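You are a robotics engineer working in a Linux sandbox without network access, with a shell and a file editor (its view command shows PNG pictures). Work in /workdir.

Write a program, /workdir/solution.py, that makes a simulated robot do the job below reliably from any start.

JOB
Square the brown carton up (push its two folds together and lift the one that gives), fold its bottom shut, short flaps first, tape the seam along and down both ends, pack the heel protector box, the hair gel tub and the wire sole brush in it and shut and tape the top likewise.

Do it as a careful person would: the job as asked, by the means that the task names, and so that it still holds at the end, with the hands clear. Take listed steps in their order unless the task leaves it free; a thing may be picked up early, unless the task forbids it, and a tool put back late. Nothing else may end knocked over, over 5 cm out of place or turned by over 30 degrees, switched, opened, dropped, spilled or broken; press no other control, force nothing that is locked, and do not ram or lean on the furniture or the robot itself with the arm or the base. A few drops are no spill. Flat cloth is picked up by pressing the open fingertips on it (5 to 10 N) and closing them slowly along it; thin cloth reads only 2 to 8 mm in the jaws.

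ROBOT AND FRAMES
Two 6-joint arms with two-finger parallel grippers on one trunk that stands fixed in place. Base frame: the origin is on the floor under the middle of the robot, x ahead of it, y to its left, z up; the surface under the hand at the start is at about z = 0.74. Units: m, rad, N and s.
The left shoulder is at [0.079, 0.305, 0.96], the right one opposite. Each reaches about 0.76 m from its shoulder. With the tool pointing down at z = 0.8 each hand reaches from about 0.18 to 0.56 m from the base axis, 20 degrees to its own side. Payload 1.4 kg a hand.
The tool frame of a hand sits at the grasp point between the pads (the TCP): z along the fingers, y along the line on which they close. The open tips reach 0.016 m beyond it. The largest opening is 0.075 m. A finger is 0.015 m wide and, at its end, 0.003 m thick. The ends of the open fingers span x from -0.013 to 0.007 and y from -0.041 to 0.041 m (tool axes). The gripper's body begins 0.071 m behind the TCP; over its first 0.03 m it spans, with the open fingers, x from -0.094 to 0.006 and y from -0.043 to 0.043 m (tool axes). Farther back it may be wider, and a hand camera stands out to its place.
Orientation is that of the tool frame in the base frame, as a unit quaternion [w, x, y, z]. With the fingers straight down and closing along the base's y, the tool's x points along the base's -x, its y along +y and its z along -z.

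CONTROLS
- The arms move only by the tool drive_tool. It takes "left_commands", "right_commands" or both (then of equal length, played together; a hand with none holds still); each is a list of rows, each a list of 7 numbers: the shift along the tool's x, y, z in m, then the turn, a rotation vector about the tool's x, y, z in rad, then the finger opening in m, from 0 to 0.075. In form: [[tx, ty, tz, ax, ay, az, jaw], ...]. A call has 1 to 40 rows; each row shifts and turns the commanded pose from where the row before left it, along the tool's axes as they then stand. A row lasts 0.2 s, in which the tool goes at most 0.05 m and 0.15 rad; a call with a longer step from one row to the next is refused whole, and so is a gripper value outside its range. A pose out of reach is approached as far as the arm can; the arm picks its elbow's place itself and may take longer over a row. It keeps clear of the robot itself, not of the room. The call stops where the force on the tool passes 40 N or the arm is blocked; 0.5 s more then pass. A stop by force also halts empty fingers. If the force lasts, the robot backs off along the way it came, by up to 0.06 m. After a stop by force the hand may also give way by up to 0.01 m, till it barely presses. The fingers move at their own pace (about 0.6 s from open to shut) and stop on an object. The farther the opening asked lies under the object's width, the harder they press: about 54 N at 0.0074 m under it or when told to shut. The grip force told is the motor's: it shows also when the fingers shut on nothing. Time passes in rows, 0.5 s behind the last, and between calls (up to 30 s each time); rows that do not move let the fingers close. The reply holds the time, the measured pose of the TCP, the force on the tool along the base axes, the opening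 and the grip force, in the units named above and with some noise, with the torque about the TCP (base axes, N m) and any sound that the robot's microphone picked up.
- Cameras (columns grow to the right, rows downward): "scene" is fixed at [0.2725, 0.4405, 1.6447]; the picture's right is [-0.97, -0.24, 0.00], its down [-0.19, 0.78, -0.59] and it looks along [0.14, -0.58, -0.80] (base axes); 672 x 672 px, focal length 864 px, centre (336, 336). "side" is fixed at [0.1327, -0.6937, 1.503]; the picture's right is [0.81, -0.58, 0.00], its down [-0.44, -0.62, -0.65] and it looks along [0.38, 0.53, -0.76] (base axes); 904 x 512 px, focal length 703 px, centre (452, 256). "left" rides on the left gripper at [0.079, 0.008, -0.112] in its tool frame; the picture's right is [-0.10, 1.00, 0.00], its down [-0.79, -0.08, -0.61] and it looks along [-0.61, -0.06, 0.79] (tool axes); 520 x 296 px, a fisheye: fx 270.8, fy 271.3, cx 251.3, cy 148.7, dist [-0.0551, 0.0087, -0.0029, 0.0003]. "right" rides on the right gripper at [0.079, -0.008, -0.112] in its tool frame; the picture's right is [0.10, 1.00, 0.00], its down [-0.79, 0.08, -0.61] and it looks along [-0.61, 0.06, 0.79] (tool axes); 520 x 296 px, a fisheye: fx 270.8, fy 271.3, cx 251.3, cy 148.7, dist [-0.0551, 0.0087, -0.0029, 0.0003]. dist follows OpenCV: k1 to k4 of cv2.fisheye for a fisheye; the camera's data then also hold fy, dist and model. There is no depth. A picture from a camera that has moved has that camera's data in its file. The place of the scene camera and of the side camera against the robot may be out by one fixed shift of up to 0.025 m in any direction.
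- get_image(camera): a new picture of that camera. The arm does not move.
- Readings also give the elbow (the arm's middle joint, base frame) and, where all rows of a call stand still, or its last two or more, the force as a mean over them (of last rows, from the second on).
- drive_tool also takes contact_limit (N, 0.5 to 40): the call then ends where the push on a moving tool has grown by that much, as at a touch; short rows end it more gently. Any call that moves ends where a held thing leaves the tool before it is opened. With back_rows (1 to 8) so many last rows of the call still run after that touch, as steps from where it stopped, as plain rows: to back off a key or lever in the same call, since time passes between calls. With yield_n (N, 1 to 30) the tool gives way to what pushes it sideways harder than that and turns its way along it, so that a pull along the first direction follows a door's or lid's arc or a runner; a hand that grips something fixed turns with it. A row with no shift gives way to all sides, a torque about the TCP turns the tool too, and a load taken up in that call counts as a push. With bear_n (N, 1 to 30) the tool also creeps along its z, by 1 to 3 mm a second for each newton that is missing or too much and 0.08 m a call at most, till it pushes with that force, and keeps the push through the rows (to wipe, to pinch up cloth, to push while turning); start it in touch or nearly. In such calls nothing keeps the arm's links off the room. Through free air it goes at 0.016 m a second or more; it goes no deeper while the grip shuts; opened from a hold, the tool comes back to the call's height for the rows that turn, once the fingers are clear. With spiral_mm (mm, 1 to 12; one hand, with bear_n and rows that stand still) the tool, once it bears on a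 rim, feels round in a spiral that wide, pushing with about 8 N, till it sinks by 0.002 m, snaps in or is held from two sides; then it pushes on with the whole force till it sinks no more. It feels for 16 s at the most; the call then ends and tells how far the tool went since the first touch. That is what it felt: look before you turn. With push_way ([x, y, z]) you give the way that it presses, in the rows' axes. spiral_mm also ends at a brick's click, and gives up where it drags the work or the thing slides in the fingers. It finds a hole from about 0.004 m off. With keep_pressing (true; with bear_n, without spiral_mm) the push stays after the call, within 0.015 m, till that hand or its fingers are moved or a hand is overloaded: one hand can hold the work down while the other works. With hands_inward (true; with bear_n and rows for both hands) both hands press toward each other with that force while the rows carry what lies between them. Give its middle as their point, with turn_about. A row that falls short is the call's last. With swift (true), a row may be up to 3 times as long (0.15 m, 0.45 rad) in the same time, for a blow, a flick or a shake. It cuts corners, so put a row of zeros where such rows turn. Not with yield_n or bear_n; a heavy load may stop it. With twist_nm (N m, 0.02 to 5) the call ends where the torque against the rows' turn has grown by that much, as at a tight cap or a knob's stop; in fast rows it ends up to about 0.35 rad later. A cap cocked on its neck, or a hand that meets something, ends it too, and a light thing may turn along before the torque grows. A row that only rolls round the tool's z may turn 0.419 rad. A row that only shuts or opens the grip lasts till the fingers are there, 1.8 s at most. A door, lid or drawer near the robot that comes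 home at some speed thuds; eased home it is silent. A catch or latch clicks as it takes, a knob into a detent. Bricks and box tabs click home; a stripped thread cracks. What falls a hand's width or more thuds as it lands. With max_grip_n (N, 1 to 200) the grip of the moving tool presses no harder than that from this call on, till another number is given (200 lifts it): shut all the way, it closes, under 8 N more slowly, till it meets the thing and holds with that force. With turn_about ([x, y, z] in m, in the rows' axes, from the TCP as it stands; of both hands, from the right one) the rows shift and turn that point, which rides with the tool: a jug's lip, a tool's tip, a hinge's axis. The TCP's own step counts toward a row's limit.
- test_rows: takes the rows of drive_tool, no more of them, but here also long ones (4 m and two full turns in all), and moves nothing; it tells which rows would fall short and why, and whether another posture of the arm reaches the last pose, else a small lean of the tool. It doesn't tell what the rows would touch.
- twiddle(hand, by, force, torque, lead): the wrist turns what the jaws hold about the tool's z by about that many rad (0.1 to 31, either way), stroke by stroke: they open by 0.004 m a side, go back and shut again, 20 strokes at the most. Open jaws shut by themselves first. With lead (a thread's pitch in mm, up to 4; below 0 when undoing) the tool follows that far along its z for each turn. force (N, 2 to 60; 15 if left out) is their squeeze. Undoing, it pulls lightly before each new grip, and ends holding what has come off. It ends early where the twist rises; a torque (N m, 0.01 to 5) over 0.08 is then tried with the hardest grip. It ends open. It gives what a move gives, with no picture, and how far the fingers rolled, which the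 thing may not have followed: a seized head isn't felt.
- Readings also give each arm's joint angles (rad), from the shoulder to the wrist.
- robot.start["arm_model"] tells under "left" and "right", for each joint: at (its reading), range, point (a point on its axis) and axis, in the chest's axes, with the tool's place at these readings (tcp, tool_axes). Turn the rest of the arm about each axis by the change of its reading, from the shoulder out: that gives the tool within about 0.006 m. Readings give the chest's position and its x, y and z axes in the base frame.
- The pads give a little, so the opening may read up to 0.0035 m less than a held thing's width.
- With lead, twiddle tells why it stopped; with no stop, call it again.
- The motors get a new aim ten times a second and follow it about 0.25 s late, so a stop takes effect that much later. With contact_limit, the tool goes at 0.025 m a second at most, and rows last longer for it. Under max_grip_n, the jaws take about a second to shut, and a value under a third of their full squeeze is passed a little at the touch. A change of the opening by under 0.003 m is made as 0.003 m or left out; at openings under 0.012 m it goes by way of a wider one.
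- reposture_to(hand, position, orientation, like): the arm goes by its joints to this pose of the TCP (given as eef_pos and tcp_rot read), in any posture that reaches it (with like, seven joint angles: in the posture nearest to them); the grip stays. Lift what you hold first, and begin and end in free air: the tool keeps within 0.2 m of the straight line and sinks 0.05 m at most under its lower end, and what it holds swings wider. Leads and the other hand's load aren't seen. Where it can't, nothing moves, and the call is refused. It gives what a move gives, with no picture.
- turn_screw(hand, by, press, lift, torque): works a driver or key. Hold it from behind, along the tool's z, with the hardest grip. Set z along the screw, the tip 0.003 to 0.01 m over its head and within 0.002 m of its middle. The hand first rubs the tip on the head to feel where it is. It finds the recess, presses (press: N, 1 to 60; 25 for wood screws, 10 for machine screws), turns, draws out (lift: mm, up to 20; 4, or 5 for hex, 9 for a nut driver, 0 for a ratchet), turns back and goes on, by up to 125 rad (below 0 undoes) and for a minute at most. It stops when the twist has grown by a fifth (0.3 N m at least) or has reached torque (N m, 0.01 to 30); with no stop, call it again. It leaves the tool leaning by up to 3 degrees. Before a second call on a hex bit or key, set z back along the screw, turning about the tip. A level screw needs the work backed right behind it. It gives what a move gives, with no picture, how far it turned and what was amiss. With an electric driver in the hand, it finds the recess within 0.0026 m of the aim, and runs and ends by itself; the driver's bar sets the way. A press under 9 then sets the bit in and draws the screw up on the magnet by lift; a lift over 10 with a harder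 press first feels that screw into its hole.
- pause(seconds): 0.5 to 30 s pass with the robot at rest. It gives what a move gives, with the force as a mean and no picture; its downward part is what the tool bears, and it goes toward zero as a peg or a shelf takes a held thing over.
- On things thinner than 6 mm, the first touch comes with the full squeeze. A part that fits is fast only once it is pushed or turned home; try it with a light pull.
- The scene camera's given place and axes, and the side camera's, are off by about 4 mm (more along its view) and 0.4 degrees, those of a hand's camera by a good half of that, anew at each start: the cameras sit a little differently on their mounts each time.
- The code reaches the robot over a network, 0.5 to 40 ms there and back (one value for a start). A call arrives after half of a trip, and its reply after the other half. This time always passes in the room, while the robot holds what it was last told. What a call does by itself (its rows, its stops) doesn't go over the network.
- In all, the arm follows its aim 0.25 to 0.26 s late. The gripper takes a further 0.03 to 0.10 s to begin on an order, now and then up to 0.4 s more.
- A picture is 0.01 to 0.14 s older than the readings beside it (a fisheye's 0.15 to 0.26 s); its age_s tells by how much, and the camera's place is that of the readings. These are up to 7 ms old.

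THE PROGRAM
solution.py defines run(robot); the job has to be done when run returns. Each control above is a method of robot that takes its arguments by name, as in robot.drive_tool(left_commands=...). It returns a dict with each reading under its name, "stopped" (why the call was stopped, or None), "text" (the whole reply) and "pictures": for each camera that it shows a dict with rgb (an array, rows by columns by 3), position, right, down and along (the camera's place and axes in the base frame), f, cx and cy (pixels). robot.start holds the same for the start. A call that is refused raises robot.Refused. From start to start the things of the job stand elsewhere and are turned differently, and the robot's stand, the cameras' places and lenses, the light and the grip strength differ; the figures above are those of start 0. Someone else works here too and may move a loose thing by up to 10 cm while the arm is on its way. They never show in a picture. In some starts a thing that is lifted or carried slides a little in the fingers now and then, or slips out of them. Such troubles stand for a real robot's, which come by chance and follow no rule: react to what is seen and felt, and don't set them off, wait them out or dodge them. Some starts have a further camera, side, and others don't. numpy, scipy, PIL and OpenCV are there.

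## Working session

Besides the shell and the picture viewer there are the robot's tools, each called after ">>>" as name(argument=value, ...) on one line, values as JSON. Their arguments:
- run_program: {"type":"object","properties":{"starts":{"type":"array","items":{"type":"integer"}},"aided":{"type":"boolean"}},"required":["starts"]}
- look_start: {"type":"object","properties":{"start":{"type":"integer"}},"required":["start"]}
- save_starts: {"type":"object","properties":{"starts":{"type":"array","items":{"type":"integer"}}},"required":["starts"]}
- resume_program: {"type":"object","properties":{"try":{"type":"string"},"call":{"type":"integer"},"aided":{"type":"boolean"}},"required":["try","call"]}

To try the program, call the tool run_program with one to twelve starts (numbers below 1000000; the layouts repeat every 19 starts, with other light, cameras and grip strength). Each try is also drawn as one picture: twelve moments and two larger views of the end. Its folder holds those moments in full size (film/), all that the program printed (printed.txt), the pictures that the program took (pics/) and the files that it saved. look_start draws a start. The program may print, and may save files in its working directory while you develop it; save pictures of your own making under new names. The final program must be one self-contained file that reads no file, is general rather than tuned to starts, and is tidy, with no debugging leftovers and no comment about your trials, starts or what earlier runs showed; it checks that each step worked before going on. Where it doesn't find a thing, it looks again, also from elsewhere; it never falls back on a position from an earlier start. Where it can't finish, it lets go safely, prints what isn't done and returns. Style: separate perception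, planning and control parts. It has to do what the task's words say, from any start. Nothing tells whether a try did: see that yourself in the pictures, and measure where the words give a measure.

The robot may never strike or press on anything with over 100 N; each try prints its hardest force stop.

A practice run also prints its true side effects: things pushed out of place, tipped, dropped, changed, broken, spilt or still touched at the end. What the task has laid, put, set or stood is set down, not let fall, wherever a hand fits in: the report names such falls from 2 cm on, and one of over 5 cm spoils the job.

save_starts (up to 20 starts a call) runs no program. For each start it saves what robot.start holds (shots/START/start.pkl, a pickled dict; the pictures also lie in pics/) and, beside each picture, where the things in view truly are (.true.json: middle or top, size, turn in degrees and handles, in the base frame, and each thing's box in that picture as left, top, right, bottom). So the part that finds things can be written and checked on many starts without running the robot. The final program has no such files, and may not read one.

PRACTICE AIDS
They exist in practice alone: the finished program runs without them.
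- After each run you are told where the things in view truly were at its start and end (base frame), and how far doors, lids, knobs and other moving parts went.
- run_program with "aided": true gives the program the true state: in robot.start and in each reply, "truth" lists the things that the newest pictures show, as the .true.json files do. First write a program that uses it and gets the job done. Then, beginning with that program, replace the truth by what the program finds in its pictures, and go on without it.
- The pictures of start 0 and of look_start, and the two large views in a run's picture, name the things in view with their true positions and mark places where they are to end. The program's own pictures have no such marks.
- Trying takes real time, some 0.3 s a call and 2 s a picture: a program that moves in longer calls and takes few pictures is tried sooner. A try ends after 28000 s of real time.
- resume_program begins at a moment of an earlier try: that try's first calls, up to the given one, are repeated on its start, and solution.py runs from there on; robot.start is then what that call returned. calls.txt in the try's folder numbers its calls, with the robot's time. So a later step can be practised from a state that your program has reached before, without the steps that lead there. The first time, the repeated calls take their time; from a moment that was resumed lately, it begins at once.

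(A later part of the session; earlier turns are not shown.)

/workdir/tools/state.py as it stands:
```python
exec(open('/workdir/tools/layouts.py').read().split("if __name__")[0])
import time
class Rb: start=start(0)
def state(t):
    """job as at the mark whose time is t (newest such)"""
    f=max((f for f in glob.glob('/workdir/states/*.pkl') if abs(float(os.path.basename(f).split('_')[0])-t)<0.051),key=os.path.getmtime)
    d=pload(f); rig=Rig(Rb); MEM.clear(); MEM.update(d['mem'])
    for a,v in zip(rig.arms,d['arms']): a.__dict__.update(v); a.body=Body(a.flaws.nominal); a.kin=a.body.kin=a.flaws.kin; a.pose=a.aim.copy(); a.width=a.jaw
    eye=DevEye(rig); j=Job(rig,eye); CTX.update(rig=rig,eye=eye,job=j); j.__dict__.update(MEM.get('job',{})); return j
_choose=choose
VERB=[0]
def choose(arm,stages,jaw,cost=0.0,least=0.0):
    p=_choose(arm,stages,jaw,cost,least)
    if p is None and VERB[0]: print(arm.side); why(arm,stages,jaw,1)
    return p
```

```bash
cd /workdir && grep -n "^class Gun" -A110 src/b1_things.py | cut -c1-200; grep -n "^def plan_righting" -A32 src/b9_plans.py | cut -c1-200; grep -n "^def plan_topple" -A30 src/b9_plans.py | cut -c1-200; grep -n "def plan_gun" -B6 -A12 src/d1_steps.py | cut -c1-200; grep -n "^def plan_pick\|^def plan_transfer\|^def plan_move" -A34 src/b9_plans.py | cut -c1-200; grep -n RIGHTING_PLACE src/*.py | head -3
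```

```text
202:class Gun:
203-    """The tape gun as it lies on its side: origin in its middle, x to its nose, z up. It tapes toward its -y."""
204-
205-    name, level, fallen = "gun", TABLE + 0.029, False
206-    jaw, girth, squeeze, weight, heavy_at = 0.075, 0.022, FULL_GRIP, 3.6, vec(0.015, 0, 0)
207-    play = vec(0.005, 0.003, 0.005, 0.014, 0.07, 0.02)  # how far it may slide and turn between the pads, in the tool's axes
208-    ROLLER, RADIUS = vec(0.1415, -0.0505, 0), 0.012
209-    balls = np.array([(x, -0.0177, 0, 0.015) for x in (-0.145, -0.12, -0.095, -0.07)]
210-                     + [(0.034 + 0.032 * math.cos(a), 0.008 + 0.032 * math.sin(a), 0, 0.029) for a in np.arange(8) * math.pi / 4]
211-                     + [(0.1, -0.035, 0, 0.028), (0.135, -0.045, 0, 0.026), (-0.02, -0.01, -0.007, 0.022)])
212-    parts = [Block(pose((-0.0905, -0.0177, 0)), (0.127, 0.022, 0.032), RED), Block(pose(ROLLER), (0.023, 0.023, 0.05), PLAIN, True),
213-             Block(pose((0.034, 0.008, 0)), (0.11, 0.11, 0.048), TAPE, True), Block(pose((0.034, 0.008, 0.001)), (0.076, 0.076, 0.048), RED, True),
214-             Block(pose((0.105, -0.0075, 0), rot(Z * -65 * DEG)), (0.09, 0.001, 0.048), TAPE)]
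215-    hull = [Block(pose((-0.09, -0.0177, -0.007)), (0.13, 0.024, 0.044)), Block(pose((0.034, 0.008, 0)), (0.11, 0.11, 0.058)),
216-            Block(pose((0.11, -0.035, 0)), (0.09, 0.056, 0.058))]
217-    # The hand can take it in the first ways where it lies, but can tape with it only in the last.
218-    CARRYING = np.array([pose((-0.062, -0.0177, 0), rot(X * lean * DEG) @ hand(0, pitch * DEG))
219-                         for pitch in (-16, -8, 0, 10, 20, 30) for lean in (0, -7, 7, -14, 14)])
220-    TAPING = pose([(-0.048, -0.0177, -0.002)], rot(-Y * 15 * DEG) @ hand(math.pi))
221-
222-
223-class HeldGun(Gun):
224-    """The tape gun off the table, where its side plate shows."""
225-
226-    parts = Gun.parts + [Block(pose((x, -y, -0.028), rot(-Z * yaw * DEG)), (length, width, 0.002)) for x, y, yaw, length, width in (
227-        (0.0105, 0.0055, 0, 0.103, 0.059), (0.029, 0.0255, 5, 0.135, 0.03), (0.098, 0.016, 42, 0.108, 0.014),
228-        (0.071, 0.01, 42, 0.06, 0.04), (0.105, 0.038, 15, 0.05, 0.02))]
229-
230-
231-class FlippedGun(Gun):
232-    """The tape gun as it may lie after a fall, with its side plate up. It is gripped so lightly that it can swing."""
233-
234-    level, fallen, squeeze, heavy_at = TABLE + 0.026, True, 12, vec(-0.098, 0.0177, 0)
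235-    parts, hull = ([part.moved(pose(R=rot(X * math.pi))) for part in these] for these in (HeldGun.parts, Gun.hull))
236-
237-
238-class StandingGun:
239-    """The tape gun as it may stand on edge after a fall, with its nose raised and its side plate toward its y (1) or away (-1)."""
240-
241-    name, fallen, jaw, girth, squeeze, weight = Gun.name, True, Gun.jaw, 0.052, 40, Gun.weight
242-
243-    def __init__(self, plate, pitch, height):
244-        turn = pose(R=rot(-Y * pitch * DEG) @ rot(X * plate * math.pi / 2))
245-        self.plate, self.level, self.grip = plate, TABLE + height, apply(turn, Gun.parts[2].frame[:3, 3]) + Z * 0.028
246-        self.balls, self.heavy_at = placed(turn, Gun.balls), apply(turn, Gun.heavy_at)
247-        self.parts, self.hull = ([part.moved(turn) for part in these] for these in (HeldGun.parts, Gun.hull))
248-
249-
250-class Board:
251-    """What the goods lie on."""
252-
253-    name, level, fallen = "board", TABLE, False
254-    parts = hull = [Block(pose(Z * 0.004), (0.17, 0.22, 0.008), SLATE)]
255-
256-
257-class Good:
258-    """A thing to be packed: origin in the middle of its underside, x along its length.
259-
260-    The fingertips take it at grip. In the carton they set it down at slot, with the hand leaning so far to the near side.
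261-    """
262-
263-    level, squeeze, weight, heavy_at, play = TABLE + 0.004, 17, 0.5, vec(0, 0, 0.01), vec(*[0.005] * 3, *[0.06] * 3)
264-
265-    def __init__(self, name, size, grip, slot, lean, parts, fallen=False):
266-        self.name, self.size, self.grip, self.slot, self.lean = name, vec(*size), vec(*grip), vec(*slot), lean
267-        self.parts, self.hull, self.fallen = parts, [Block(pose(Z * size[2] / 2), size)], fallen
268-        ways = 24 if math.isclose(size[0], size[1]) else 2
269-        self.alike = pose(R=rot(np.outer(np.arange(ways) * 2 * math.pi / ways, Z)))  # turns that leave its outline the same
270-        self.girth, self.jaw = size[1], min(0.075, size[1] + 0.026)
271-        reach = (size[0] - size[1]) / 2
272-        self.balls = np.array([(x, 0, size[2] / 2, 0.6 * max(size[1:])) for x in np.linspace(-reach, reach, 5)])
273-
274-    @property
275-    def most_lean(self):
276-        """Degrees by which the hand may lean, before its lower finger stands on the table and the upper one passes over."""
277-        return min(22, math.asin(min(1, (self.grip[2] + 0.003) / (self.jaw / 2))) / DEG)
278-
279-    def rolled(self, degrees):
280-        """The same good after a fall, in which it has rolled about its length. Where it is taller, it is gripped farther from its middle."""
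281-        turn = rot(X * degrees * DEG)
282-        size = np.abs(turn) @ self.size
283-        motion = pose(Z * size[2] / 2, turn) @ pose(-Z * self.size[2] / 2)
284-        grip = self.grip * (size[2] / self.size[2], 1, 1)
285-        return Good(self.name, size, grip, self.slot, self.lean, [part.moved(motion) for part in self.parts], True)
286-
287-
288-# Nothing tall may lie at the left end of the carton, where a flap is bent far in.
289-BOX = Good("heel protector box", (0.075, 0.05, 0.032), (0.012, 0, 0.018), (-0.028, -0.017), -1 * DEG,
290-           [Block(pose(Z * 0.016), (0.075, 0.05, 0.032), PINK)])
291-TUB = Good("hair gel tub", (0.054, 0.054, 0.037), (0, 0, 0.022), (0.062, -0.017), -2 * DEG,
292-           [Block(pose(Z * 0.0305), (0.054, 0.054, 0.012), BLUE, True), Block(pose(Z * 0.0125), (0.047, 0.047, 0.025), BLUE, True)])
293-BRUSH = Good("wire sole brush", (0.14, 0.03, 0.026), (0.02, 0, 0.003), (0.035, 0.037), 18 * DEG,
294-             [Block(pose((0.033, 0, 0.007)), (0.074, 0.029, 0.014), WOOD), Block(pose((0.04, 0, 0.015)), (0.052, 0.025, 0.01), BRISTLE),
295-              *(Block(pose((-0.036, 0.0045 * s, 0.007), rot(Z * 5.5 * DEG * s)), (0.067, 0.0135, 0.014), WOOD) for s in (1, -1))])
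296-GOODS = (BOX, TUB, BRUSH)
297-FALLEN = {good.name: [good.rolled(degrees) for degrees in ways] for good, ways in zip(GOODS, ((0, 90), (0, 90, 180), (0, 90, 180, 270)))}
298-FALLEN[Gun.name] = [Gun, FlippedGun, StandingGun(-1, 21.4, 0.05), StandingGun(1, 6.5, 0.046)]
566:def plan_righting(arm, frame, goal, space):
567-    """A path that raises the flipped gun by its handle till it hangs, followed by four stages that would do so at a goal.
568-
569-    Over the goal the hand holds it aslant, so that its nose glides forward as it is lowered and it comes to lie on its plate.
570-    """
571-    leans = np.arange(-18, 19, 6) * DEG
572-    pitch, low, high, pull = (a.reshape(-1, 1) for a in np.meshgrid(np.arange(-30, 31, 10) * DEG, leans, leans, np.arange(7) * 0.03))
573-
574-    def swing(grip, heading, top, rise):
575-        out = unit((grip[:3, 3] - arm.kin.base) * (1, 1, 0))
576-        stages = [Stage(pose(apply(grip, (ahead, 0, height)) - out * pull * share, grip[:3, :3] @ rot(X * (low + (high - low) * share))
577-                             @ rot(-Y * (pitch + (top * DEG - pitch) * share)) @ hand(heading)), space)
578-                  for ahead, height, share in [(0, 0.07, 0), (0, 0, 0), *rise]]
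579-        return choose(arm, stages, OPEN, (np.abs(pitch) + 6 * np.abs(low) + 3 * np.abs(high) + 6 * pull)[:, 0], -0.002)
580-
581-    for heading, top in ((heading, top) for top in (0, 15, -15, 30) for heading in (0, math.pi)):
582-        up = swing(frame @ pose(FlippedGun.heavy_at + Z * 0.003), heading, top, [(0, 0.04, 0), (0.02, 0.15, 0.3), (0.08, 0.22, 0.7), (0.14, 0.27, 1)])
583-        down = up and swing(goal @ pose(FlippedGun.heavy_at * (1, -1, 1)), math.pi - heading, 32 - top, [(0, 0.19, 0.9), (0, 0.24, 1)])
584-        if down:
585-            return up + down
586-    return None
587-
588-
589-def plan_topple(arm, gun, frame, goal, space):
590-    """A path that takes the standing gun by its roll, stands it beside a goal and tips it that way till it is about to fall on its plate.
591-
592-    If the wrist does not go so far, the gun is only stood there and turned more nearly as the goal shows it.
593-    """
594-    leans, grips = each(np.arange(-18, 19, 6) * DEG, np.array([pose(gun.grip, hand(heading, pitch * DEG))
595-                                                               for heading in (0, math.pi) for pitch in range(-40, 41, 10)]))
596-    leaning = pose(gun.grip, rot(np.outer(leans, X)) @ grips[:, :3, :3])  # the gun leans with the fingers as they shut
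597-    foot = vec(0, gun.plate * 0.029, TABLE - gun.level)
598-    for angles, most in (((0, 17, 34, 50), 75), ((0,), 135)):
589:def plan_topple(arm, gun, frame, goal, space):
590-    """A path that takes the standing gun by its roll, stands it beside a goal and tips it that way till it is about to fall on its plate.
591-
592-    If the wrist does not go so far, the gun is only stood there and turned more nearly as the goal shows it.
593-    """
594-    leans, grips = each(np.arange(-18, 19, 6) * DEG, np.array([pose(gun.grip, hand(heading, pitch * DEG))
595-                                                               for heading in (0, math.pi) for pitch in range(-40, 41, 10)]))
596-    leaning = pose(gun.grip, rot(np.outer(leans, X)) @ grips[:, :3, :3])  # the gun leans with the fingers as they shut
597-    foot = vec(0, gun.plate * 0.029, TABLE - gun.level)
598-    for angles, most in (((0, 17, 34, 50), 75), ((0,), 135)):
599-        turns, which = (a.ravel() for a in np.meshgrid(np.arange(-most, most + 1, 15) * DEG, range(len(grips))))
600-        stand = pose((*goal[:2, 3], gun.level), rot(np.outer(yaw_of(goal) + turns, Z))) @ pose(-Y * gun.plate * 0.07)
601-        tipped = [stand @ turn_about(foot, -X * gun.plate * angle * DEG) @ grips[which] for angle in angles]
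602-        stages = [Stage(T, space) for T in (shifted(tipped[0], Z * 0.04), *tipped, tipped[-1] @ pose(-Z * 0.06))]
603-        path = choose(arm, taking(frame @ leaning[which], space) + stages, OPEN, np.abs(turns) + 6 * np.abs(leans[which]), 0.002)
604-        if path:
605-            return path
606-    return None
607-
608-
609-def hanging_hold(tool, hold):
610-    """The gun's frame in the hand's once it hangs from a tool pose; hold is the frame in which it was taken, flipped."""
611-    across = -tool[:3, 1] * np.sign(hold[1, 1])
612-    return inverse(tool) @ pose(tool[:3, 3], axes(np.cross(-Z, across), across)) @ pose(-FlippedGun.heavy_at * (1, -1, 1))
613-
614-
615-def good_grips(point, tilts, leans=(0,)):
616-    """Grips across a good at a point, with the hand's camera toward its +x and raised by the tilts (degrees)."""
617-    turns = np.array([rot(X * lean * DEG) @ hand(math.pi) @ rot(Y * tilt * DEG) for tilt in tilts for lean in leans])
618-    return pose(point - turns @ TIP, turns)
619-
341-
342-    # ----- the tape
343-
344-    def room_for_gun(self):
345-        return around(self.eye.blocks(but=("gun",)), self.carton, claim=self.waiting(self.right))
346-
347:    def plan_gun(self, grips, goal=None):
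348-        frame = self.eye.frame("gun")
349-        return plan_transfer(self.right, grips, frame, frame if goal is None else goal, self.room_for_gun(), OPEN, 15 * np.abs(grips[:, 2, 1]))
350-
351-    def gun_at(self, place):
352-        return self.eye.knows("gun") and self.eye.kind("gun") is Gun and amiss(self.eye.frame("gun"), place) < 0.04
353-
354-    def move_gun(self, goal):
355-        """Lay the gun at a goal, or else bring it to where and how that can be done."""
356-        if not self.eye.knows("gun") or self.eye.lost("gun"):
357-            self.find("gun")
358-        if self.eye.kind("gun") is FlippedGun:
359-            return self.right_gun()
561:def plan_transfer(arm, grips, start, goal, space, jaw, cost=0.0):
562-    """The stages of taking a thing by one of the grips, followed by those of the same grip at the goal."""
563-    return choose(arm, taking(start @ grips, space) + taking(goal @ grips, space), jaw, cost, 0.002)
564-
565-
566-def plan_righting(arm, frame, goal, space):
567-    """A path that raises the flipped gun by its handle till it hangs, followed by four stages that would do so at a goal.
568-
569-    Over the goal the hand holds it aslant, so that its nose glides forward as it is lowered and it comes to lie on its plate.
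570-    """
571-    leans = np.arange(-18, 19, 6) * DEG
572-    pitch, low, high, pull = (a.reshape(-1, 1) for a in np.meshgrid(np.arange(-30, 31, 10) * DEG, leans, leans, np.arange(7) * 0.03))
573-
574-    def swing(grip, heading, top, rise):
575-        out = unit((grip[:3, 3] - arm.kin.base) * (1, 1, 0))
576-        stages = [Stage(pose(apply(grip, (ahead, 0, height)) - out * pull * share, grip[:3, :3] @ rot(X * (low + (high - low) * share))
577-                             @ rot(-Y * (pitch + (top * DEG - pitch) * share)) @ hand(heading)), space)
578-                  for ahead, height, share in [(0, 0.07, 0), (0, 0, 0), *rise]]
579-        return choose(arm, stages, OPEN, (np.abs(pitch) + 6 * np.abs(low) + 3 * np.abs(high) + 6 * pull)[:, 0], -0.002)
580-
581-    for heading, top in ((heading, top) for top in (0, 15, -15, 30) for heading in (0, math.pi)):
582-        up = swing(frame @ pose(FlippedGun.heavy_at + Z * 0.003), heading, top, [(0, 0.04, 0), (0.02, 0.15, 0.3), (0.08, 0.22, 0.7), (0.14, 0.27, 1)])
583-        down = up and swing(goal @ pose(FlippedGun.heavy_at * (1, -1, 1)), math.pi - heading, 32 - top, [(0, 0.19, 0.9), (0, 0.24, 1)])
584-        if down:
585-            return up + down
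586-    return None
587-
588-
589-def plan_topple(arm, gun, frame, goal, space):
590-    """A path that takes the standing gun by its roll, stands it beside a goal and tips it that way till it is about to fall on its plate.
591-
592-    If the wrist does not go so far, the gun is only stood there and turned more nearly as the goal shows it.
593-    """
594-    leans, grips = each(np.arange(-18, 19, 6) * DEG, np.array([pose(gun.grip, hand(heading, pitch * DEG))
595-                                                               for heading in (0, math.pi) for pitch in range(-40, 41, 10)]))
src/d1_steps.py:13:GUN_PLACE, RIGHTING_PLACE = pose((0.39, -0.655, Gun.level), rot(Z * 24 * DEG)), pose((0.41, -0.58, Gun.level), rot(Z * 32 * DEG))
src/d1_steps.py:362:        goals = [goal] + [RIGHTING_PLACE @ pose(R=rot(Z * turn * DEG)) for turn in (0, 40, -40, 80, -80, 120, -120)]
src/d1_steps.py:370:        path = self.take(right, kind, lambda: plan_topple(right, kind, eye.frame("gun"), RIGHTING_PLACE, self.room_for_gun()))
```

```bash
cd /workdir && grep -n "    def take" -A50 src/d0_hands.py | cut -c1-200; grep -n "    def put" -A45 src/d0_hands.py | cut -c1-200; cat exp/r.py; grep -n "" runs/125_start130/calls.txt | sed -n 335,356p | cut -c1-120; cat tools/replay.py | head -40
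```

```text
120:    def take(self, arm, kind, plan):
121-        """Grip a thing and lift it by the first three stages of the path that plan() gives; returns all of that path."""
122-        rig = self.rig
123-        self.park(rig.other(arm))
124-        path = self.reach(kind.name, lambda: {arm: plan()}, kind.jaw)[arm]
125-        if self.eye.kind(kind.name) is not kind:
126-            raise Trouble("the %s lies in another way" % kind.name)
127-        rig.move(arm, path[1], speed=0.08)
128-        before = self.eye.frame(kind.name)
129-        self.eye.look([arm.side])
130-        if math.dist(before[:3, 3], self.eye.whereabouts(kind.name)) > 0.012:
131-            raise Trouble("the %s is not where it was" % kind.name)
132-        rig.settle(arm)
133-        rig.grip(arm, SHUT, max_grip_n=kind.squeeze)
134-        DBG('took', kind.name, arm.width)
135-        if abs(arm.width - kind.girth) > 0.008 + 0.005 * kind.fallen:
136-            self.eye.upset(kind.name)
137-            raise Trouble("the fingers missed the " + kind.name)
138-        self.homes.setdefault(kind.name, self.eye.frame(kind.name))
139-        self.loads[arm] = Load(kind, inverse(arm.pose) @ self.eye.forget(kind.name), path[:3])
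140-        self.bear(arm)
141-        rig.move(arm, path[2], speed=0.08)
142-        self.bear(arm)
143-        return path
144-
145-    def bear(self, arm, look=False):
146-        """Make sure that a hand still has its load, if need be see how that sits, and return it."""
147-        load = self.loads[arm]
148-        hold = self.eye.see_held(load.kind, arm, load.hold) if look else None
149-        if arm.width < load.kind.girth / 2:
150-            raise Trouble("the %s has slipped out" % load.kind.name)
151-        if look: DBG('held', None if hold is None else (I((inverse(load.hold) @ hold)[:3, 3], 1000), I(rotvec((inverse(load.hold) @ hold)[:3, :3]) / DEG)))
152-        load.hold = load.hold if hold is None else hold
153-        arm.carry(placed(load.hold, load.kind.balls), load.kind.weight, apply(load.hold, load.kind.heavy_at))
154-        return load
155-
156-    def release(self, arm, jaw):
157-        """Open the fingers and note where the load is left."""
158-        load = self.loads.pop(arm)
159-        arm.carry()
160-        self.eye.set_down(load.kind, arm.pose @ load.hold)
161-        self.rig.grip(arm, jaw)
162-
163-    def put(self, arm, path=None):
164-        """Set the load down by the stages of taking it somewhere, or else where it came from."""
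165-        rig, load = self.rig, self.bear(arm)
166-        back, there, lifted = path or load.path
167-        rig.travel(arm, lifted[0], self.solids(), speed=0.18)
168-        self.bear(arm)
169-        rig.settle(arm)
170-        rig.move(arm, there, speed=0.06)
163:    def put(self, arm, path=None):
164-        """Set the load down by the stages of taking it somewhere, or else where it came from."""
165-        rig, load = self.rig, self.bear(arm)
166-        back, there, lifted = path or load.path
167-        rig.travel(arm, lifted[0], self.solids(), speed=0.18)
168-        self.bear(arm)
169-        rig.settle(arm)
170-        rig.move(arm, there, speed=0.06)
171-        arm.carry()
172-        rig.move(arm, (there[0], -Z * 2), speed=0.06)
173-        rig.move(arm, there)
174-        self.release(arm, load.kind.jaw)
175-        rig.move(arm, back, speed=0.1)
176-        self.eye.look([arm.side])
177-
178-    def withdraw(self, arm):
179-        """Ease off and draw a hand out of what it was doing."""
180-        arm.relax()
181-        self.rig.move(arm, arm.pose, speed=0.1)
182-        if arm not in self.loads and arm.jaw < arm.width - 0.001:
183-            self.rig.grip(arm, arm.width + 0.016)
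184-        path = plan_withdrawal(arm, Obstacles(self.solids(), self.rig.other(arm).claim()))
185-        if path:
186-            self.rig.move(arm, *path, speed=0.08)
187-
188-    def let_go(self):
189-        """Put down what the hands hold and park them."""
190-        self.rig.rest(1.0)
191-        for arm, load in list(self.loads.items()):
192-            if arm.width < load.kind.girth / 2:
193-                self.eye.drop(self.loads.pop(arm).kind.name, arm.pose[:3, 3])
194-                arm.carry()
195-        for arm in self.rig.arms:
196-            if gap(arm.pose, PARKS[arm.side])[0] > 0.03:
197-                self.withdraw(arm)
198-        for arm in list(self.loads):
199-            self.park(self.rig.other(arm))
200-            self.put(arm)
201-        self.park()
202-        if self.carton:
203-            self.eye.expect(self.carton.released())
204-
205-    def achieve(self, done, step, tries):
206-        """Repeat a step till it is seen to have worked; after a mishap, let go and find the carton first."""
207-        upset = False
208-        for tried in range(tries + 1):
def run(robot):
    j=get_job(robot); CTX.update(most=2,upto=9 if SKIP()>4 else 4)
    if len(j.eye.kinds['gun'])>1: j.eye.kinds['gun']=FALLEN['gun']
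    def stop(*a): raise SystemExit
    j.fold_right_flap=j.clamp=stop
    try: builtins.print('LEFT',j.do()[:1])
    except SystemExit: builtins.print('stopped at task',SKIP())
335:335 361.6 s pause
336:336 363.0 s drive_tool
337:337 364.5 s drive_tool
338:338 365.2 s drive_tool
339:339 366.5 s drive_tool
340:340 369.7 s drive_tool
341:341 371.8 s drive_tool
342:342 374.0 s drive_tool
343:343 375.0 s pause
344:344 375.0 s get_image
345:345 375.0 s get_image
346:346 375.1 s get_image
347:347 375.1 s get_image
348:348 376.8 s pause
349:349 378.1 s drive_tool
350:350 379.1 s pause
351:351 379.1 s get_image
352:352 379.2 s get_image
353:353 379.2 s get_image
354:354 379.2 s get_image
355:355 388.0 s pause
356:356 388.7 s drive_tool
"""offline replay of recorded looks: python3 tools/replay.py RUN [chain] [t ...]"""
exec(open('/workdir/tools/state.py').read())
import sys
def sights(run):
    out=[]
    with open(f'/workdir/runs/{run}/sights.pkl','rb') as f:
        while True:
            try: out.append(_U(f).load())
            except EOFError: return out
            for n,g in out[-1]['prior'].guesses.items():
                if isinstance(g,Thing) and not hasattr(g,'kind'): g.kind={k.name:k for k in (Gun,*GOODS,Board)}.get(n)
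def views_of(d,cams=CAMERAS):
    out=[]
    for v in d['views']:
        if v.name in cams: w=copy.copy(v); w.rgb=np.float32(cv2.imdecode(v.rgb,1)); w.free=cv2.imdecode(v.free,0); out.append(w)
    return out
def redo(d,cams=CAMERAS,prior=None):
    eye=Eye.__new__(Eye); eye.belief=prior or d['prior']; eye.last_seen=d.get('last_seen'); eye.hints={}; eye.proofs=dict(d.get('proofs') or dict.fromkeys(eye.belief.things(),99)); eye.kinds=dict(d.get('kinds') or {k.name:[k] for k in (Gun,*GOODS,Board)}); eye.digest(views_of(d,cams),d['sought'],d['held']); return eye
def show(fit,k=1.0,cams=CAMERAS,only=None):
    ims=[]; fit.place_cameras()
    S=Scenery([b for t in fit.belief.things().values() for b in t.blocks()])
    for v in fit.views:
        if v.name not in cams: continue
        t=Trace(v,S,4); f=(t.weights*np.exp(-0.5*t.offsets**2/1.44)).sum(1)
        im=cv2.resize(np.clip(v.rgb[:,:,::-1],0,255).astype(np.uint8),None,fx=k,fy=k,interpolation=cv2.INTER_CUBIC)
        for q,g in zip(t.pixels,f): cv2.circle(im,tuple(np.int32((q+.5)*k*16)),14,(0,255,0) if g>0.25 else (0,0,255),-1,cv2.LINE_AA,4)
        px=t.pixels if only is None else t.pixels[np.array(fit.names)[t.owners]==only]
        if (v.stance is None or only) and len(px):
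            lo=np.maximum(px.min(0)*k-25,0).astype(int); hi=(px.max(0)*k+25).astype(int); im=im[lo[1]:hi[1],lo[0]:hi[0]]
        if len(px): ims.append(im)
    return ims
def tile(ims,f='/workdir/tmp/a.png',width=1500):
    rows=[[]]
    for im in ims:
        if sum(i.shape[1] for i in rows[-1])+im.shape[1]>width: rows.append([])
        rows[-1].append(im)
    rows=[np.hstack([np.pad(i,((0,max(j.shape[0] for j in r)-i.shape[0]),(0,0),(0,0))) for i in r]) for r in rows if r]
    w=max(r.shape[1] for r in rows); cv2.imwrite(f,np.vstack([np.pad(r,((0,0),(0,w-r.shape[1]),(0,0))) for r in rows]))
if __name__=='__main__':
    L=sights(sys.argv[1]); ts=[float(a) for a in sys.argv[2:] if a[0].isdigit()]; cams=[c for c in CAMERAS if '-'+c not in sys.argv]; V2[0]='-v' in sys.argv; ims=[]
```

```bash
cd /workdir && grep -n "    def slide" -A32 src/d1_steps.py | cut -c1-200; grep -n "^def plan_slide" -A26 src/b9_plans.py | cut -c1-200; grep -n "^def choose" -B22 -A32 src/b9_plans.py | cut -c1-200; grep -n "^def taking" -A8 src/b9_plans.py | cut -c1-200; grep -n "^def hand" -A6 src/*.py | cut -c1-200; grep -n "    def reach" -A26 src/d0_hands.py | cut -c1-200; grep -n "^def first_plan" -A12 src/*.py | cut -c1-200; cat tools/state.py | head -50 | cut -c1-220
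```

```text
57:    def slide(self, place):
58-        """Drag the lying carton nearer to where a place shows it."""
59-        rig, blocks = self.rig, self.eye.blocks()
60-        goal, _ = first_plan(((goal, plan_slide(*rig.arms, self.carton, goal, blocks))
61-                              for goal in slides_toward(self.carton, place)), "the hands cannot drag the carton on")
62-        paths = self.reach("carton", lambda: plan_slide(*rig.arms, self.carton, goal, self.eye.blocks()), SHUT, SHUT)
63-        DBG('slide to', cs(goal))
64-        rig.follow(part(paths, 1, 3), speed=0.06)
65-        self.eye.expect(goal)
66-        rig.follow(part(paths, 3, 6), speed=0.08)
67-        rig.creep(part(paths, 6, 7), most=8)
68-        for arm in rig.arms:
69-            arm.trim = np.zeros(6)
70-        rig.follow(part(paths, 7), speed=0.08)
71-        self.inspect(goal, self.right)
72-        SHOW('slid')
73-
74-    def squeeze(self, gauge):
75-        """Push the two folds together, lift the one that gives, and bend the sleeve over till it stays square."""
76-        left, right, rig = self.left, self.right, self.rig
77-        paths = self.reach("carton", lambda: plan_squeeze(left, right, self.carton, self.eye.blocks(), gauge), SHUT, gauge)
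78-        sheet, u = self.carton, self.carton.frame[:3, 0]
79-        for i in range(1, 11):
80-            rig.follow(part(paths, i, i + 1), speed=0.06)
81-        if math.dist(apply(left.pose, TIP), apply(right.pose, TIP)) > math.dist(apply(left.aim, TIP), apply(right.aim, TIP)) + 0.012:
82-            rig.follow({arm: [arm.pose, path[0]] for arm, path in paths.items()}, speed=0.06)
83-            self.squeezes += 1
84-            raise Trouble("no fold gives")
85-        self.eye.expect(Carton.lying(*sheet.foot, 5 * DEG))
86-        for i in range(11, 15):
87-            rig.follow(part(paths, i, i + 1), speed=0.06)
88-        rig.move(right, paths[right][15])
89-        rig.move(left, left.aim, shifted(paths[left][0][0], Z * 0.03 - u * 0.06), speed=0.1)
137:def plan_slide(left, right, sheet, goal, blocks):
138-    """Paths for two fingertips that press on the carton, which is flat or lies taped on its side, and drag it to another place.
139-
140-    The fingers stand nearly upright on it, for their outer edges do not grip.
141-    """
142-    spots = np.array([(x, 0.007, z) for x in (-0.13, -0.065, 0, 0.065, 0.13) for z in (-0.085, 0, 0.085)] if sheet.flat else
143-                     [(x, Carton.WIDTH / 2 + Carton.CARD, 0.028) for x in (-0.082, 0.082)])
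144-    places = [sheet.moved(blend(sheet.frame, goal.frame, s)) for s in np.linspace(0, 1, 5)]
145-    if not passes(sheet, [place.frame for place in places], blocks):
146-        return None
147-    paths, pivot = {}, None
148-    for arm, outward in ((left, Y), (right, -Y)):
149-        spot, turns = each(spots, TURNS[(TURNS[:, 2, 2] < -0.75) & (np.abs(TURNS[:, 2, 1]) < 0.18)])
150-        cost = 3 + 3 * turns[:, 2, 2] + 2 * np.abs(turns[:, 2, 1]) - 4 * (spot @ (sheet.frame[:3, :3] + goal.frame[:3, :3]).T) @ outward
151-        if pivot is not None:
152-            cost = np.where(np.linalg.norm(spot - pivot, axis=1) > 0.16, cost, np.inf)
153-        claims = [left.claim([stage], SHUT) for stage in paths[left]] if paths else [None] * 9
154-        moments = [(places[0], 0.035, 0), (places[0], 0, 0), *((c, 0, 8) for c in places), (goal, 0, 0), (goal, 0.035, 0)]
155-        paths[arm] = choose(arm, [Stage(touching(apply(c.frame, spot) + Z * h, Z, turns), around(blocks, c, ALL, claim), -Z * push)
156-                                  for (c, h, push), claim in zip(moments, claims)], SHUT, cost, 0.004)
157-        if paths[arm] is None:
158-            return None
159-        pivot = apply(inverse(sheet.frame), apply(paths[arm][1][0], TIP))
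160-    return paths
161-
162-
163-def plan_squeeze(left, right, sheet, blocks, gauge, least=0.0):
20-OPEN, SHUT, PINCH_JAW = 0.075, 0.0, 0.05
21-ALL = object()
22-
23-
24-def turns_about(y, slants=np.arange(-90, 91, 5) * DEG):
25-    """Tool axes for fingers that close along a level line, either way round."""
26-    return np.concatenate([rot(np.outer(slants, y)) @ axes(-Z, y * sign) for sign in (1, -1)])
27-
28-
29-def touching(point, normal, turns, jaw=0.0):
30-    """Tool poses whose fingertips just touch a face over one of its points."""
31-    proud = np.abs(normal @ turns)[..., :2] @ vec(0.007, jaw / 2 + 0.003)
32-    return pose(point + proud[..., None] * normal - turns @ TIP, turns)
33-
34-
35-class Stage:
36-    """One moment of a move: the poses to choose from, the push to exert and what stands round the arm."""
37-
38-    def __init__(self, poses, space, push=np.zeros(3)):
39-        self.poses, self.space, self.push = poses, space, push
40-
41-
42:def choose(arm, stages, jaw, cost=0.0, least=0.0):
43-    """The pick among the stages' poses that leaves most reach and room, as a path; None where there is none."""
44-    margin = np.min([arm.kin.margin(s.poses) for s in stages], 0)
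45-    able = np.flatnonzero((margin > 0.05) & np.isfinite(cost))
46-    if not len(able):
47-        return None
48-    margin = np.min([arm.margin(s.poses[able], s.push) for s in stages], 0)
49-    score = np.where(margin > 0.05, 3 * np.minimum(margin, 0.3), -np.inf) - np.broadcast_to(cost, len(stages[0].poses))[able]
50-    order = np.argsort(-score)[:2000]
51-    able, score, held = able[order], score[order], arm.held(jaw)
52-    room = np.concatenate([np.min([s.space.room(arm.body, held, *arm.give(s.poses[batch], s.push)) for s in stages], 0)
53-                           for batch in np.array_split(able, 1 + len(able) // 100)])
54-    score = np.where(room >= least, score + 75 * np.minimum(room, 0.02), -np.inf)
55-    best = int(score.argmax())
56-    arm.note = (round(float(margin[order][best]), 2), round(float(room[best]), 4), round(float(room.max()), 4))
57-    return [(s.poses[able[best]], s.push) for s in stages] if np.isfinite(score[best]) else None
58-
59-
60-def around(blocks, carton=None, touched=(), claim=None, floors=()):
61-    """The blocks, the trunk and the carton as obstacles; fingertips may touch the table, the floors and the panels named."""
62-    panels = carton.panels() if carton else {}
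63-    touched = panels if touched is ALL else touched
64-    return Obstacles([*blocks, *TRUNK, *(b for k, b in panels.items() if k not in touched)], claim,
65-                     [TABLE_TOP, *floors, *(panels[k] for k in touched)])
66-
67-
68-def clearance(carton, blocks):
69-    """How far the carton's panels stay from the blocks."""
70-    grid = np.array([(x, 0, z) for x in (-1, -0.5, 0, 0.5, 1) for z in (-1, 0, 1)])
71-    points = np.vstack([apply(panel.frame, grid * panel.half) for panel in carton.panels().values()])
72-    return Obstacles(blocks).distances(np.column_stack([points, np.zeros(len(points))])).min() if blocks else np.inf
73-
74-
556:def taking(grips, space):
557-    """The stages in which a thing is taken at one of the tool poses and lifted."""
558-    return [Stage(T, space) for T in (grips @ pose(-Z * 0.07), grips, shifted(grips, Z * 0.04))]
559-
560-
561-def plan_transfer(arm, grips, start, goal, space, jaw, cost=0.0):
562-    """The stages of taking a thing by one of the grips, followed by those of the same grip at the goal."""
563-    return choose(arm, taking(start @ grips, space) + taking(goal @ grips, space), jaw, cost, 0.002)
564-
src/a_geom.py:105:def hand(yaw=0.0, pitch=0.0, lean=0.0):
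src/a_geom.py-106-    """Fingers down, facing yaw; then their tips swung forward (pitch) and to the left (lean)."""
src/a_geom.py-107-    return rot(Z * yaw) @ rot(X * lean) @ rot(-Y * pitch) @ np.diag([-1.0, 1.0, -1.0])
src/a_geom.py-108-
src/a_geom.py-109-
src/a_geom.py-110-class Kinematics:
src/a_geom.py-111-    """Closed-form model of one arm, with the measures that the robot tells."""
100:    def reach(self, name, plan, *jaws):
101-        """Approach the paths that plan() gives, look from there, and plan again if the thing is not where it was."""
102-        for _ in range(4):
103-            before, paths = self.eye.frame(name), self.approach(plan(), *jaws)
104-            self.eye.look([arm.side for arm in paths])
105-            if self.eye.lost(name):
106-                break
107-            moved = amiss(before, self.eye.frame(name))
108-            if moved < 0.015:
109-                return paths if moved < 0.004 else self.approach(plan(), *jaws)
110-        raise Trouble("the %s is not where it was" % name)
111-
112-    def pinch(self, *arms):
113-        """Shut the fingers on flaps."""
114-        self.rig.follow({}, dict.fromkeys(arms, SHUT), max_grip_n=FULL_GRIP)
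115-        if not all(0.0012 < arm.width < 0.006 for arm in arms):
116-            raise Trouble("the fingers missed a flap")
117-
118-    # ----- taking and leaving
119-
120-    def take(self, arm, kind, plan):
121-        """Grip a thing and lift it by the first three stages of the path that plan() gives; returns all of that path."""
122-        rig = self.rig
123-        self.park(rig.other(arm))
124-        path = self.reach(kind.name, lambda: {arm: plan()}, kind.jaw)[arm]
125-        if self.eye.kind(kind.name) is not kind:
126-            raise Trouble("the %s lies in another way" % kind.name)
src/d1_steps.py:16:def first_plan(plans, excuse):
src/d1_steps.py-17-    """The first of some tuples that ends with a path."""
src/d1_steps.py-18-    plan = next((plan for plan in plans if plan[-1]), None)
src/d1_steps.py-19-    if plan is None:
src/d1_steps.py-20-        raise OutOfReach(excuse)
src/d1_steps.py-21-    return plan
src/d1_steps.py-22-
src/d1_steps.py-23-
src/d1_steps.py-24-class Job(Hands):
src/d1_steps.py-25-    def __init__(self, rig, eye):
src/d1_steps.py-26-        super().__init__(rig, eye)
src/d1_steps.py-27-        self.surveyed, self.torn, self.squeezes, self.sealed, self.places, self.stowed = False, False, 0, 0, {}, set()
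src/d1_steps.py-28-        self.leaning = LEANING
exec(open('/workdir/tools/layouts.py').read().split("if __name__")[0])
import time
class Rb: start=start(0)
def state(t):
    """job as at the mark whose time is t (newest such)"""
    f=max((f for f in glob.glob('/workdir/states/*.pkl') if abs(float(os.path.basename(f).split('_')[0])-t)<0.051),key=os.path.getmtime)
    d=pload(f); rig=Rig(Rb); MEM.clear(); MEM.update(d['mem'])
    for a,v in zip(rig.arms,d['arms']): a.__dict__.update(v); a.body=Body(a.flaws.nominal); a.kin=a.body.kin=a.flaws.kin; a.pose=a.aim.copy(); a.width=a.jaw
    eye=DevEye(rig); j=Job(rig,eye); CTX.update(rig=rig,eye=eye,job=j); j.__dict__.update(MEM.get('job',{})); return j
_choose=choose
VERB=[0]
def choose(arm,stages,jaw,cost=0.0,least=0.0):
    p=_choose(arm,stages,jaw,cost,least)
    if p is None and VERB[0]: print(arm.side); why(arm,stages,jaw,1)
    return p
```

```bash
cd /workdir && sed -n '/    def tape(self)/,/^    # -----/p' src/d1_steps.py | cut -c1-200; sed -n '/    def achieve/,$p' src/d0_hands.py | cut -c1-200; grep -n "    def drop" -B3 -A22 src/b4_eye.py | cut -c1-200;  grep -n "    def set_down" -A12 src/b4_eye.py | cut -c1-200; ls tmp/*.py | tr '\n' ' '
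```

```text
    def tape(self):
        """Run the gun up one end, along the seam and down the other end. The left hand holds the carton at both ends."""
        left, right, rig = self.left, self.right, self.rig
        if not self.eye.knows("gun") or self.eye.lost("gun") or self.eye.kind("gun") is not Gun or not self.plan_gun(Gun.TAPING):
            return self.move_gun(GUN_PLACE)
        if (math.dist(self.carton.frame[:2, 3], self.place[:2]) > 0.09 or not can_tape(right, self.carton, inverse(Gun.TAPING[0]))
                or not plan_clamp(left, self.carton, self.eye.blocks())):
            raise OutOfReach("the carton cannot be taped where it stands")
        self.take(right, Gun, lambda: self.plan_gun(Gun.TAPING))
        if not self.plan_steady(0.008):
            raise OutOfReach("the left hand has no room beside the gun")
        self.clamp()
        self.approach({right: plan_taping(self.carton, self.bear(right).hold, STICKING)}, None)
        self.bear(right, look=True)
        self.torn = True
        self.draw_gun(STICKING)
        rig.sounds = []
        self.draw_gun(UP_AND_ON)
        left.trim, u = np.zeros(6), self.carton.frame[:3, 0]
        rig.move(left, shifted(left.pose, Z * 0.03 - u * 0.03), shifted(left.pose, Z * 0.06 - u * 0.1), speed=0.1)
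        self.park(left)
        self.draw_gun(ALONG)
        self.glance(self.carton.with_tape())
        self.draw_gun(OVER)
        steady = self.approach({left: self.plan_steady(-0.004)}, SHUT)[left]
        rig.creep({left: steady[1:]}, tries=2, strain=LIGHT_STRAIN)
        self.draw_gun(DOWN[:-1])
        self.torn = "snap" in rig.sounds
        self.draw_gun(DOWN[-1:])
        self.cut_tape()
        right.trim = left.trim = np.zeros(6)
        rig.move(right, shifted(right.aim, -u * 0.03), speed=0.06)
        rig.move(left, steady[0], speed=0.1)
        self.park(left)
        self.put(right)
        SHOW('taped')

    def tape_is_on(self):
        """Whether the tape is seen to lie along the seam and down both ends."""
        self.inspect(self.carton, self.right)
        tints = [self.eye.tint(frame) for frame in self.carton.way_of_tape()]
        if any(tint < TAPE_TINT for tint in tints[:3] if tint is not None):
            DBG('tints', tints)
            self.inspect(self.carton.without_tape(), self.left)
            return False
        for leg, arm in zip((-2, -1), self.rig.arms):
            frame = self.carton.way_of_tape()[leg]
            if (tints[leg] or 0) < TAPE_TINT:
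                self.view(arm, frame[:3, 3], wall=frame[:3, 2])
                tints[leg] = self.eye.tint(self.carton.way_of_tape()[leg])
        DBG('tints', [t and round(float(t), 2) for t in tints])
        return all(tint >= TAPE_TINT for tint in tints if tint is not None)

    # ----- the goods
    def achieve(self, done, step, tries):
        """Repeat a step till it is seen to have worked; after a mishap, let go and find the carton first."""
        upset = False
        for tried in range(tries + 1):
            try:
                if upset:
                    self.let_go()
                    if self.carton:
                        self.inspect(self.carton, self.right)
                    SHOW('again')
                    MARK()
                if done():
                    return True
                upset = False
                if tried < tries:
                    step()
                    MARK()
            except Exception as trouble:  # a refused call or a fit that breaks down is a mishap, too
                print("A step did not work:", trouble)
                WHERE(trouble)
                upset = True
        return False
82-        thing = Thing(kind, pose((*frame[:2, 3], kind.level), rot(Z * yaw_of(frame))))
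83-        self.belief, self.proofs[kind.name] = self.belief.with_(kind.name, thing, spread_of(thing, 0.008, 0.1)), self.SURE
84-
85:    def drop(self, name, point):
86-        """Note that a thing has fallen from near a point, and may lie in any way."""
87-        self.kinds[name], self.hints[name] = FALLEN[name], vec(*point[:2], TABLE)
88-
89-    def upset(self, name):
90-        """Note that a thing may have been knocked over where it lies."""
91-        self.kinds[name] = FALLEN[name]
92-        self.set_down(FALLEN[name][0], self.frame(name))
93-
94-    def see_held(self, kind, arm, hold):
95-        """The frame of a held thing in the hand's, as the pictures show it; None if they do not."""
96-        thing, axes = Thing(HeldGun if kind is Gun else kind, arm.pose @ hold), arm.pose[:3, :3]
97-        ways = np.block([[axes, np.cross(axes.T, axes @ hold[:3, 3]).T], [0 * axes, axes]])
98-        self.belief = self.belief.with_(kind.name, thing, kind.play, ways)
99-        self.look(held=kind.name)
100-        frame, (support, count) = self.forget(kind.name), self.fit.support(kind.name)
101-        return inverse(arm.pose) @ frame if count >= self.ENOUGH and support >= (0.28 if kind is Gun else self.FAIR) else None
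102-
103-    def glimpse(self, name):
104-        """Whether at least the paint of a good is seen inside of the open carton; it is then taken to lie there."""
105-        shape = Thing(self.kinds[name][0], pose(Z * (TABLE + 0.02)))
106-        for place in likely_places(shape, self.fit.views, self.carton.blocks(), 1, (self.carton.frame[:2, 3], 0.08)):
107-            self.belief = self.belief.with_(name, place, spread_of(place, 0.015, 0.12))
80:    def set_down(self, kind, frame):
81-        """Expect a thing that has left a hand to lie level, right under that place."""
82-        thing = Thing(kind, pose((*frame[:2, 3], kind.level), rot(Z * yaw_of(frame))))
83-        self.belief, self.proofs[kind.name] = self.belief.with_(kind.name, thing, spread_of(thing, 0.008, 0.1)), self.SURE
84-
85-    def drop(self, name, point):
86-        """Note that a thing has fallen from near a point, and may lie in any way."""
87-        self.kinds[name], self.hints[name] = FALLEN[name], vec(*point[:2], TABLE)
88-
89-    def upset(self, name):
90-        """Note that a thing may have been knocked over where it lies."""
91-        self.kinds[name] = FALLEN[name]
92-        self.set_down(FALLEN[name][0], self.frame(name))
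tmp/br.py tmp/cal.py tmp/cal2.py tmp/cams.py tmp/cams2.py tmp/carry2.py tmp/carrymap.py tmp/chroma.py tmp/cl.py tmp/cl2.py tmp/cl3.py tmp/claspmap.py tmp/dev125.py tmp/e.py tmp/e1.py tmp/e2.py tmp/e3.py tmp/e4.py tmp/e5.py tmp/e6.py tmp/e7.py tmp/e8.py tmp/ed.py tmp/f.py tmp/f1.py tmp/f2.py tmp/far.py tmp/final.py tmp/final_v1.py tmp/final_v2.py tmp/final_v3.py tmp/fl.py tmp/flip.py tmp/fz.py tmp/fz2.py tmp/gr.py tmp/grips.py tmp/half.py tmp/held.py tmp/heldev.py tmp/helds.py tmp/heldset.py tmp/hold.py tmp/lags.py tmp/legs.py tmp/mem.py tmp/mod.py tmp/palm.py tmp/plate.py tmp/q.py tmp/rch.py tmp/reg.py tmp/reg2.py tmp/rel.py tmp/rel2.py tmp/rk.py tmp/steady.py tmp/surv.py tmp/t.py tmp/t1.py tmp/t10.py tmp/t11.py tmp/t12.py tmp/t13.py tmp/t14.py tmp/t15.py tmp/t2.py tmp/t3.py tmp/t4.py tmp/t5.py tmp/t6.py tmp/t7.py tmp/t8.py tmp/t83.py tmp/t83b.py tmp/t9.py tmp/tint.py tmp/tints.py tmp/tints2.py tmp/tm.py tmp/upon.py tmp/v.py tmp/v1.py tmp/v2.py tmp/worst.py 
```

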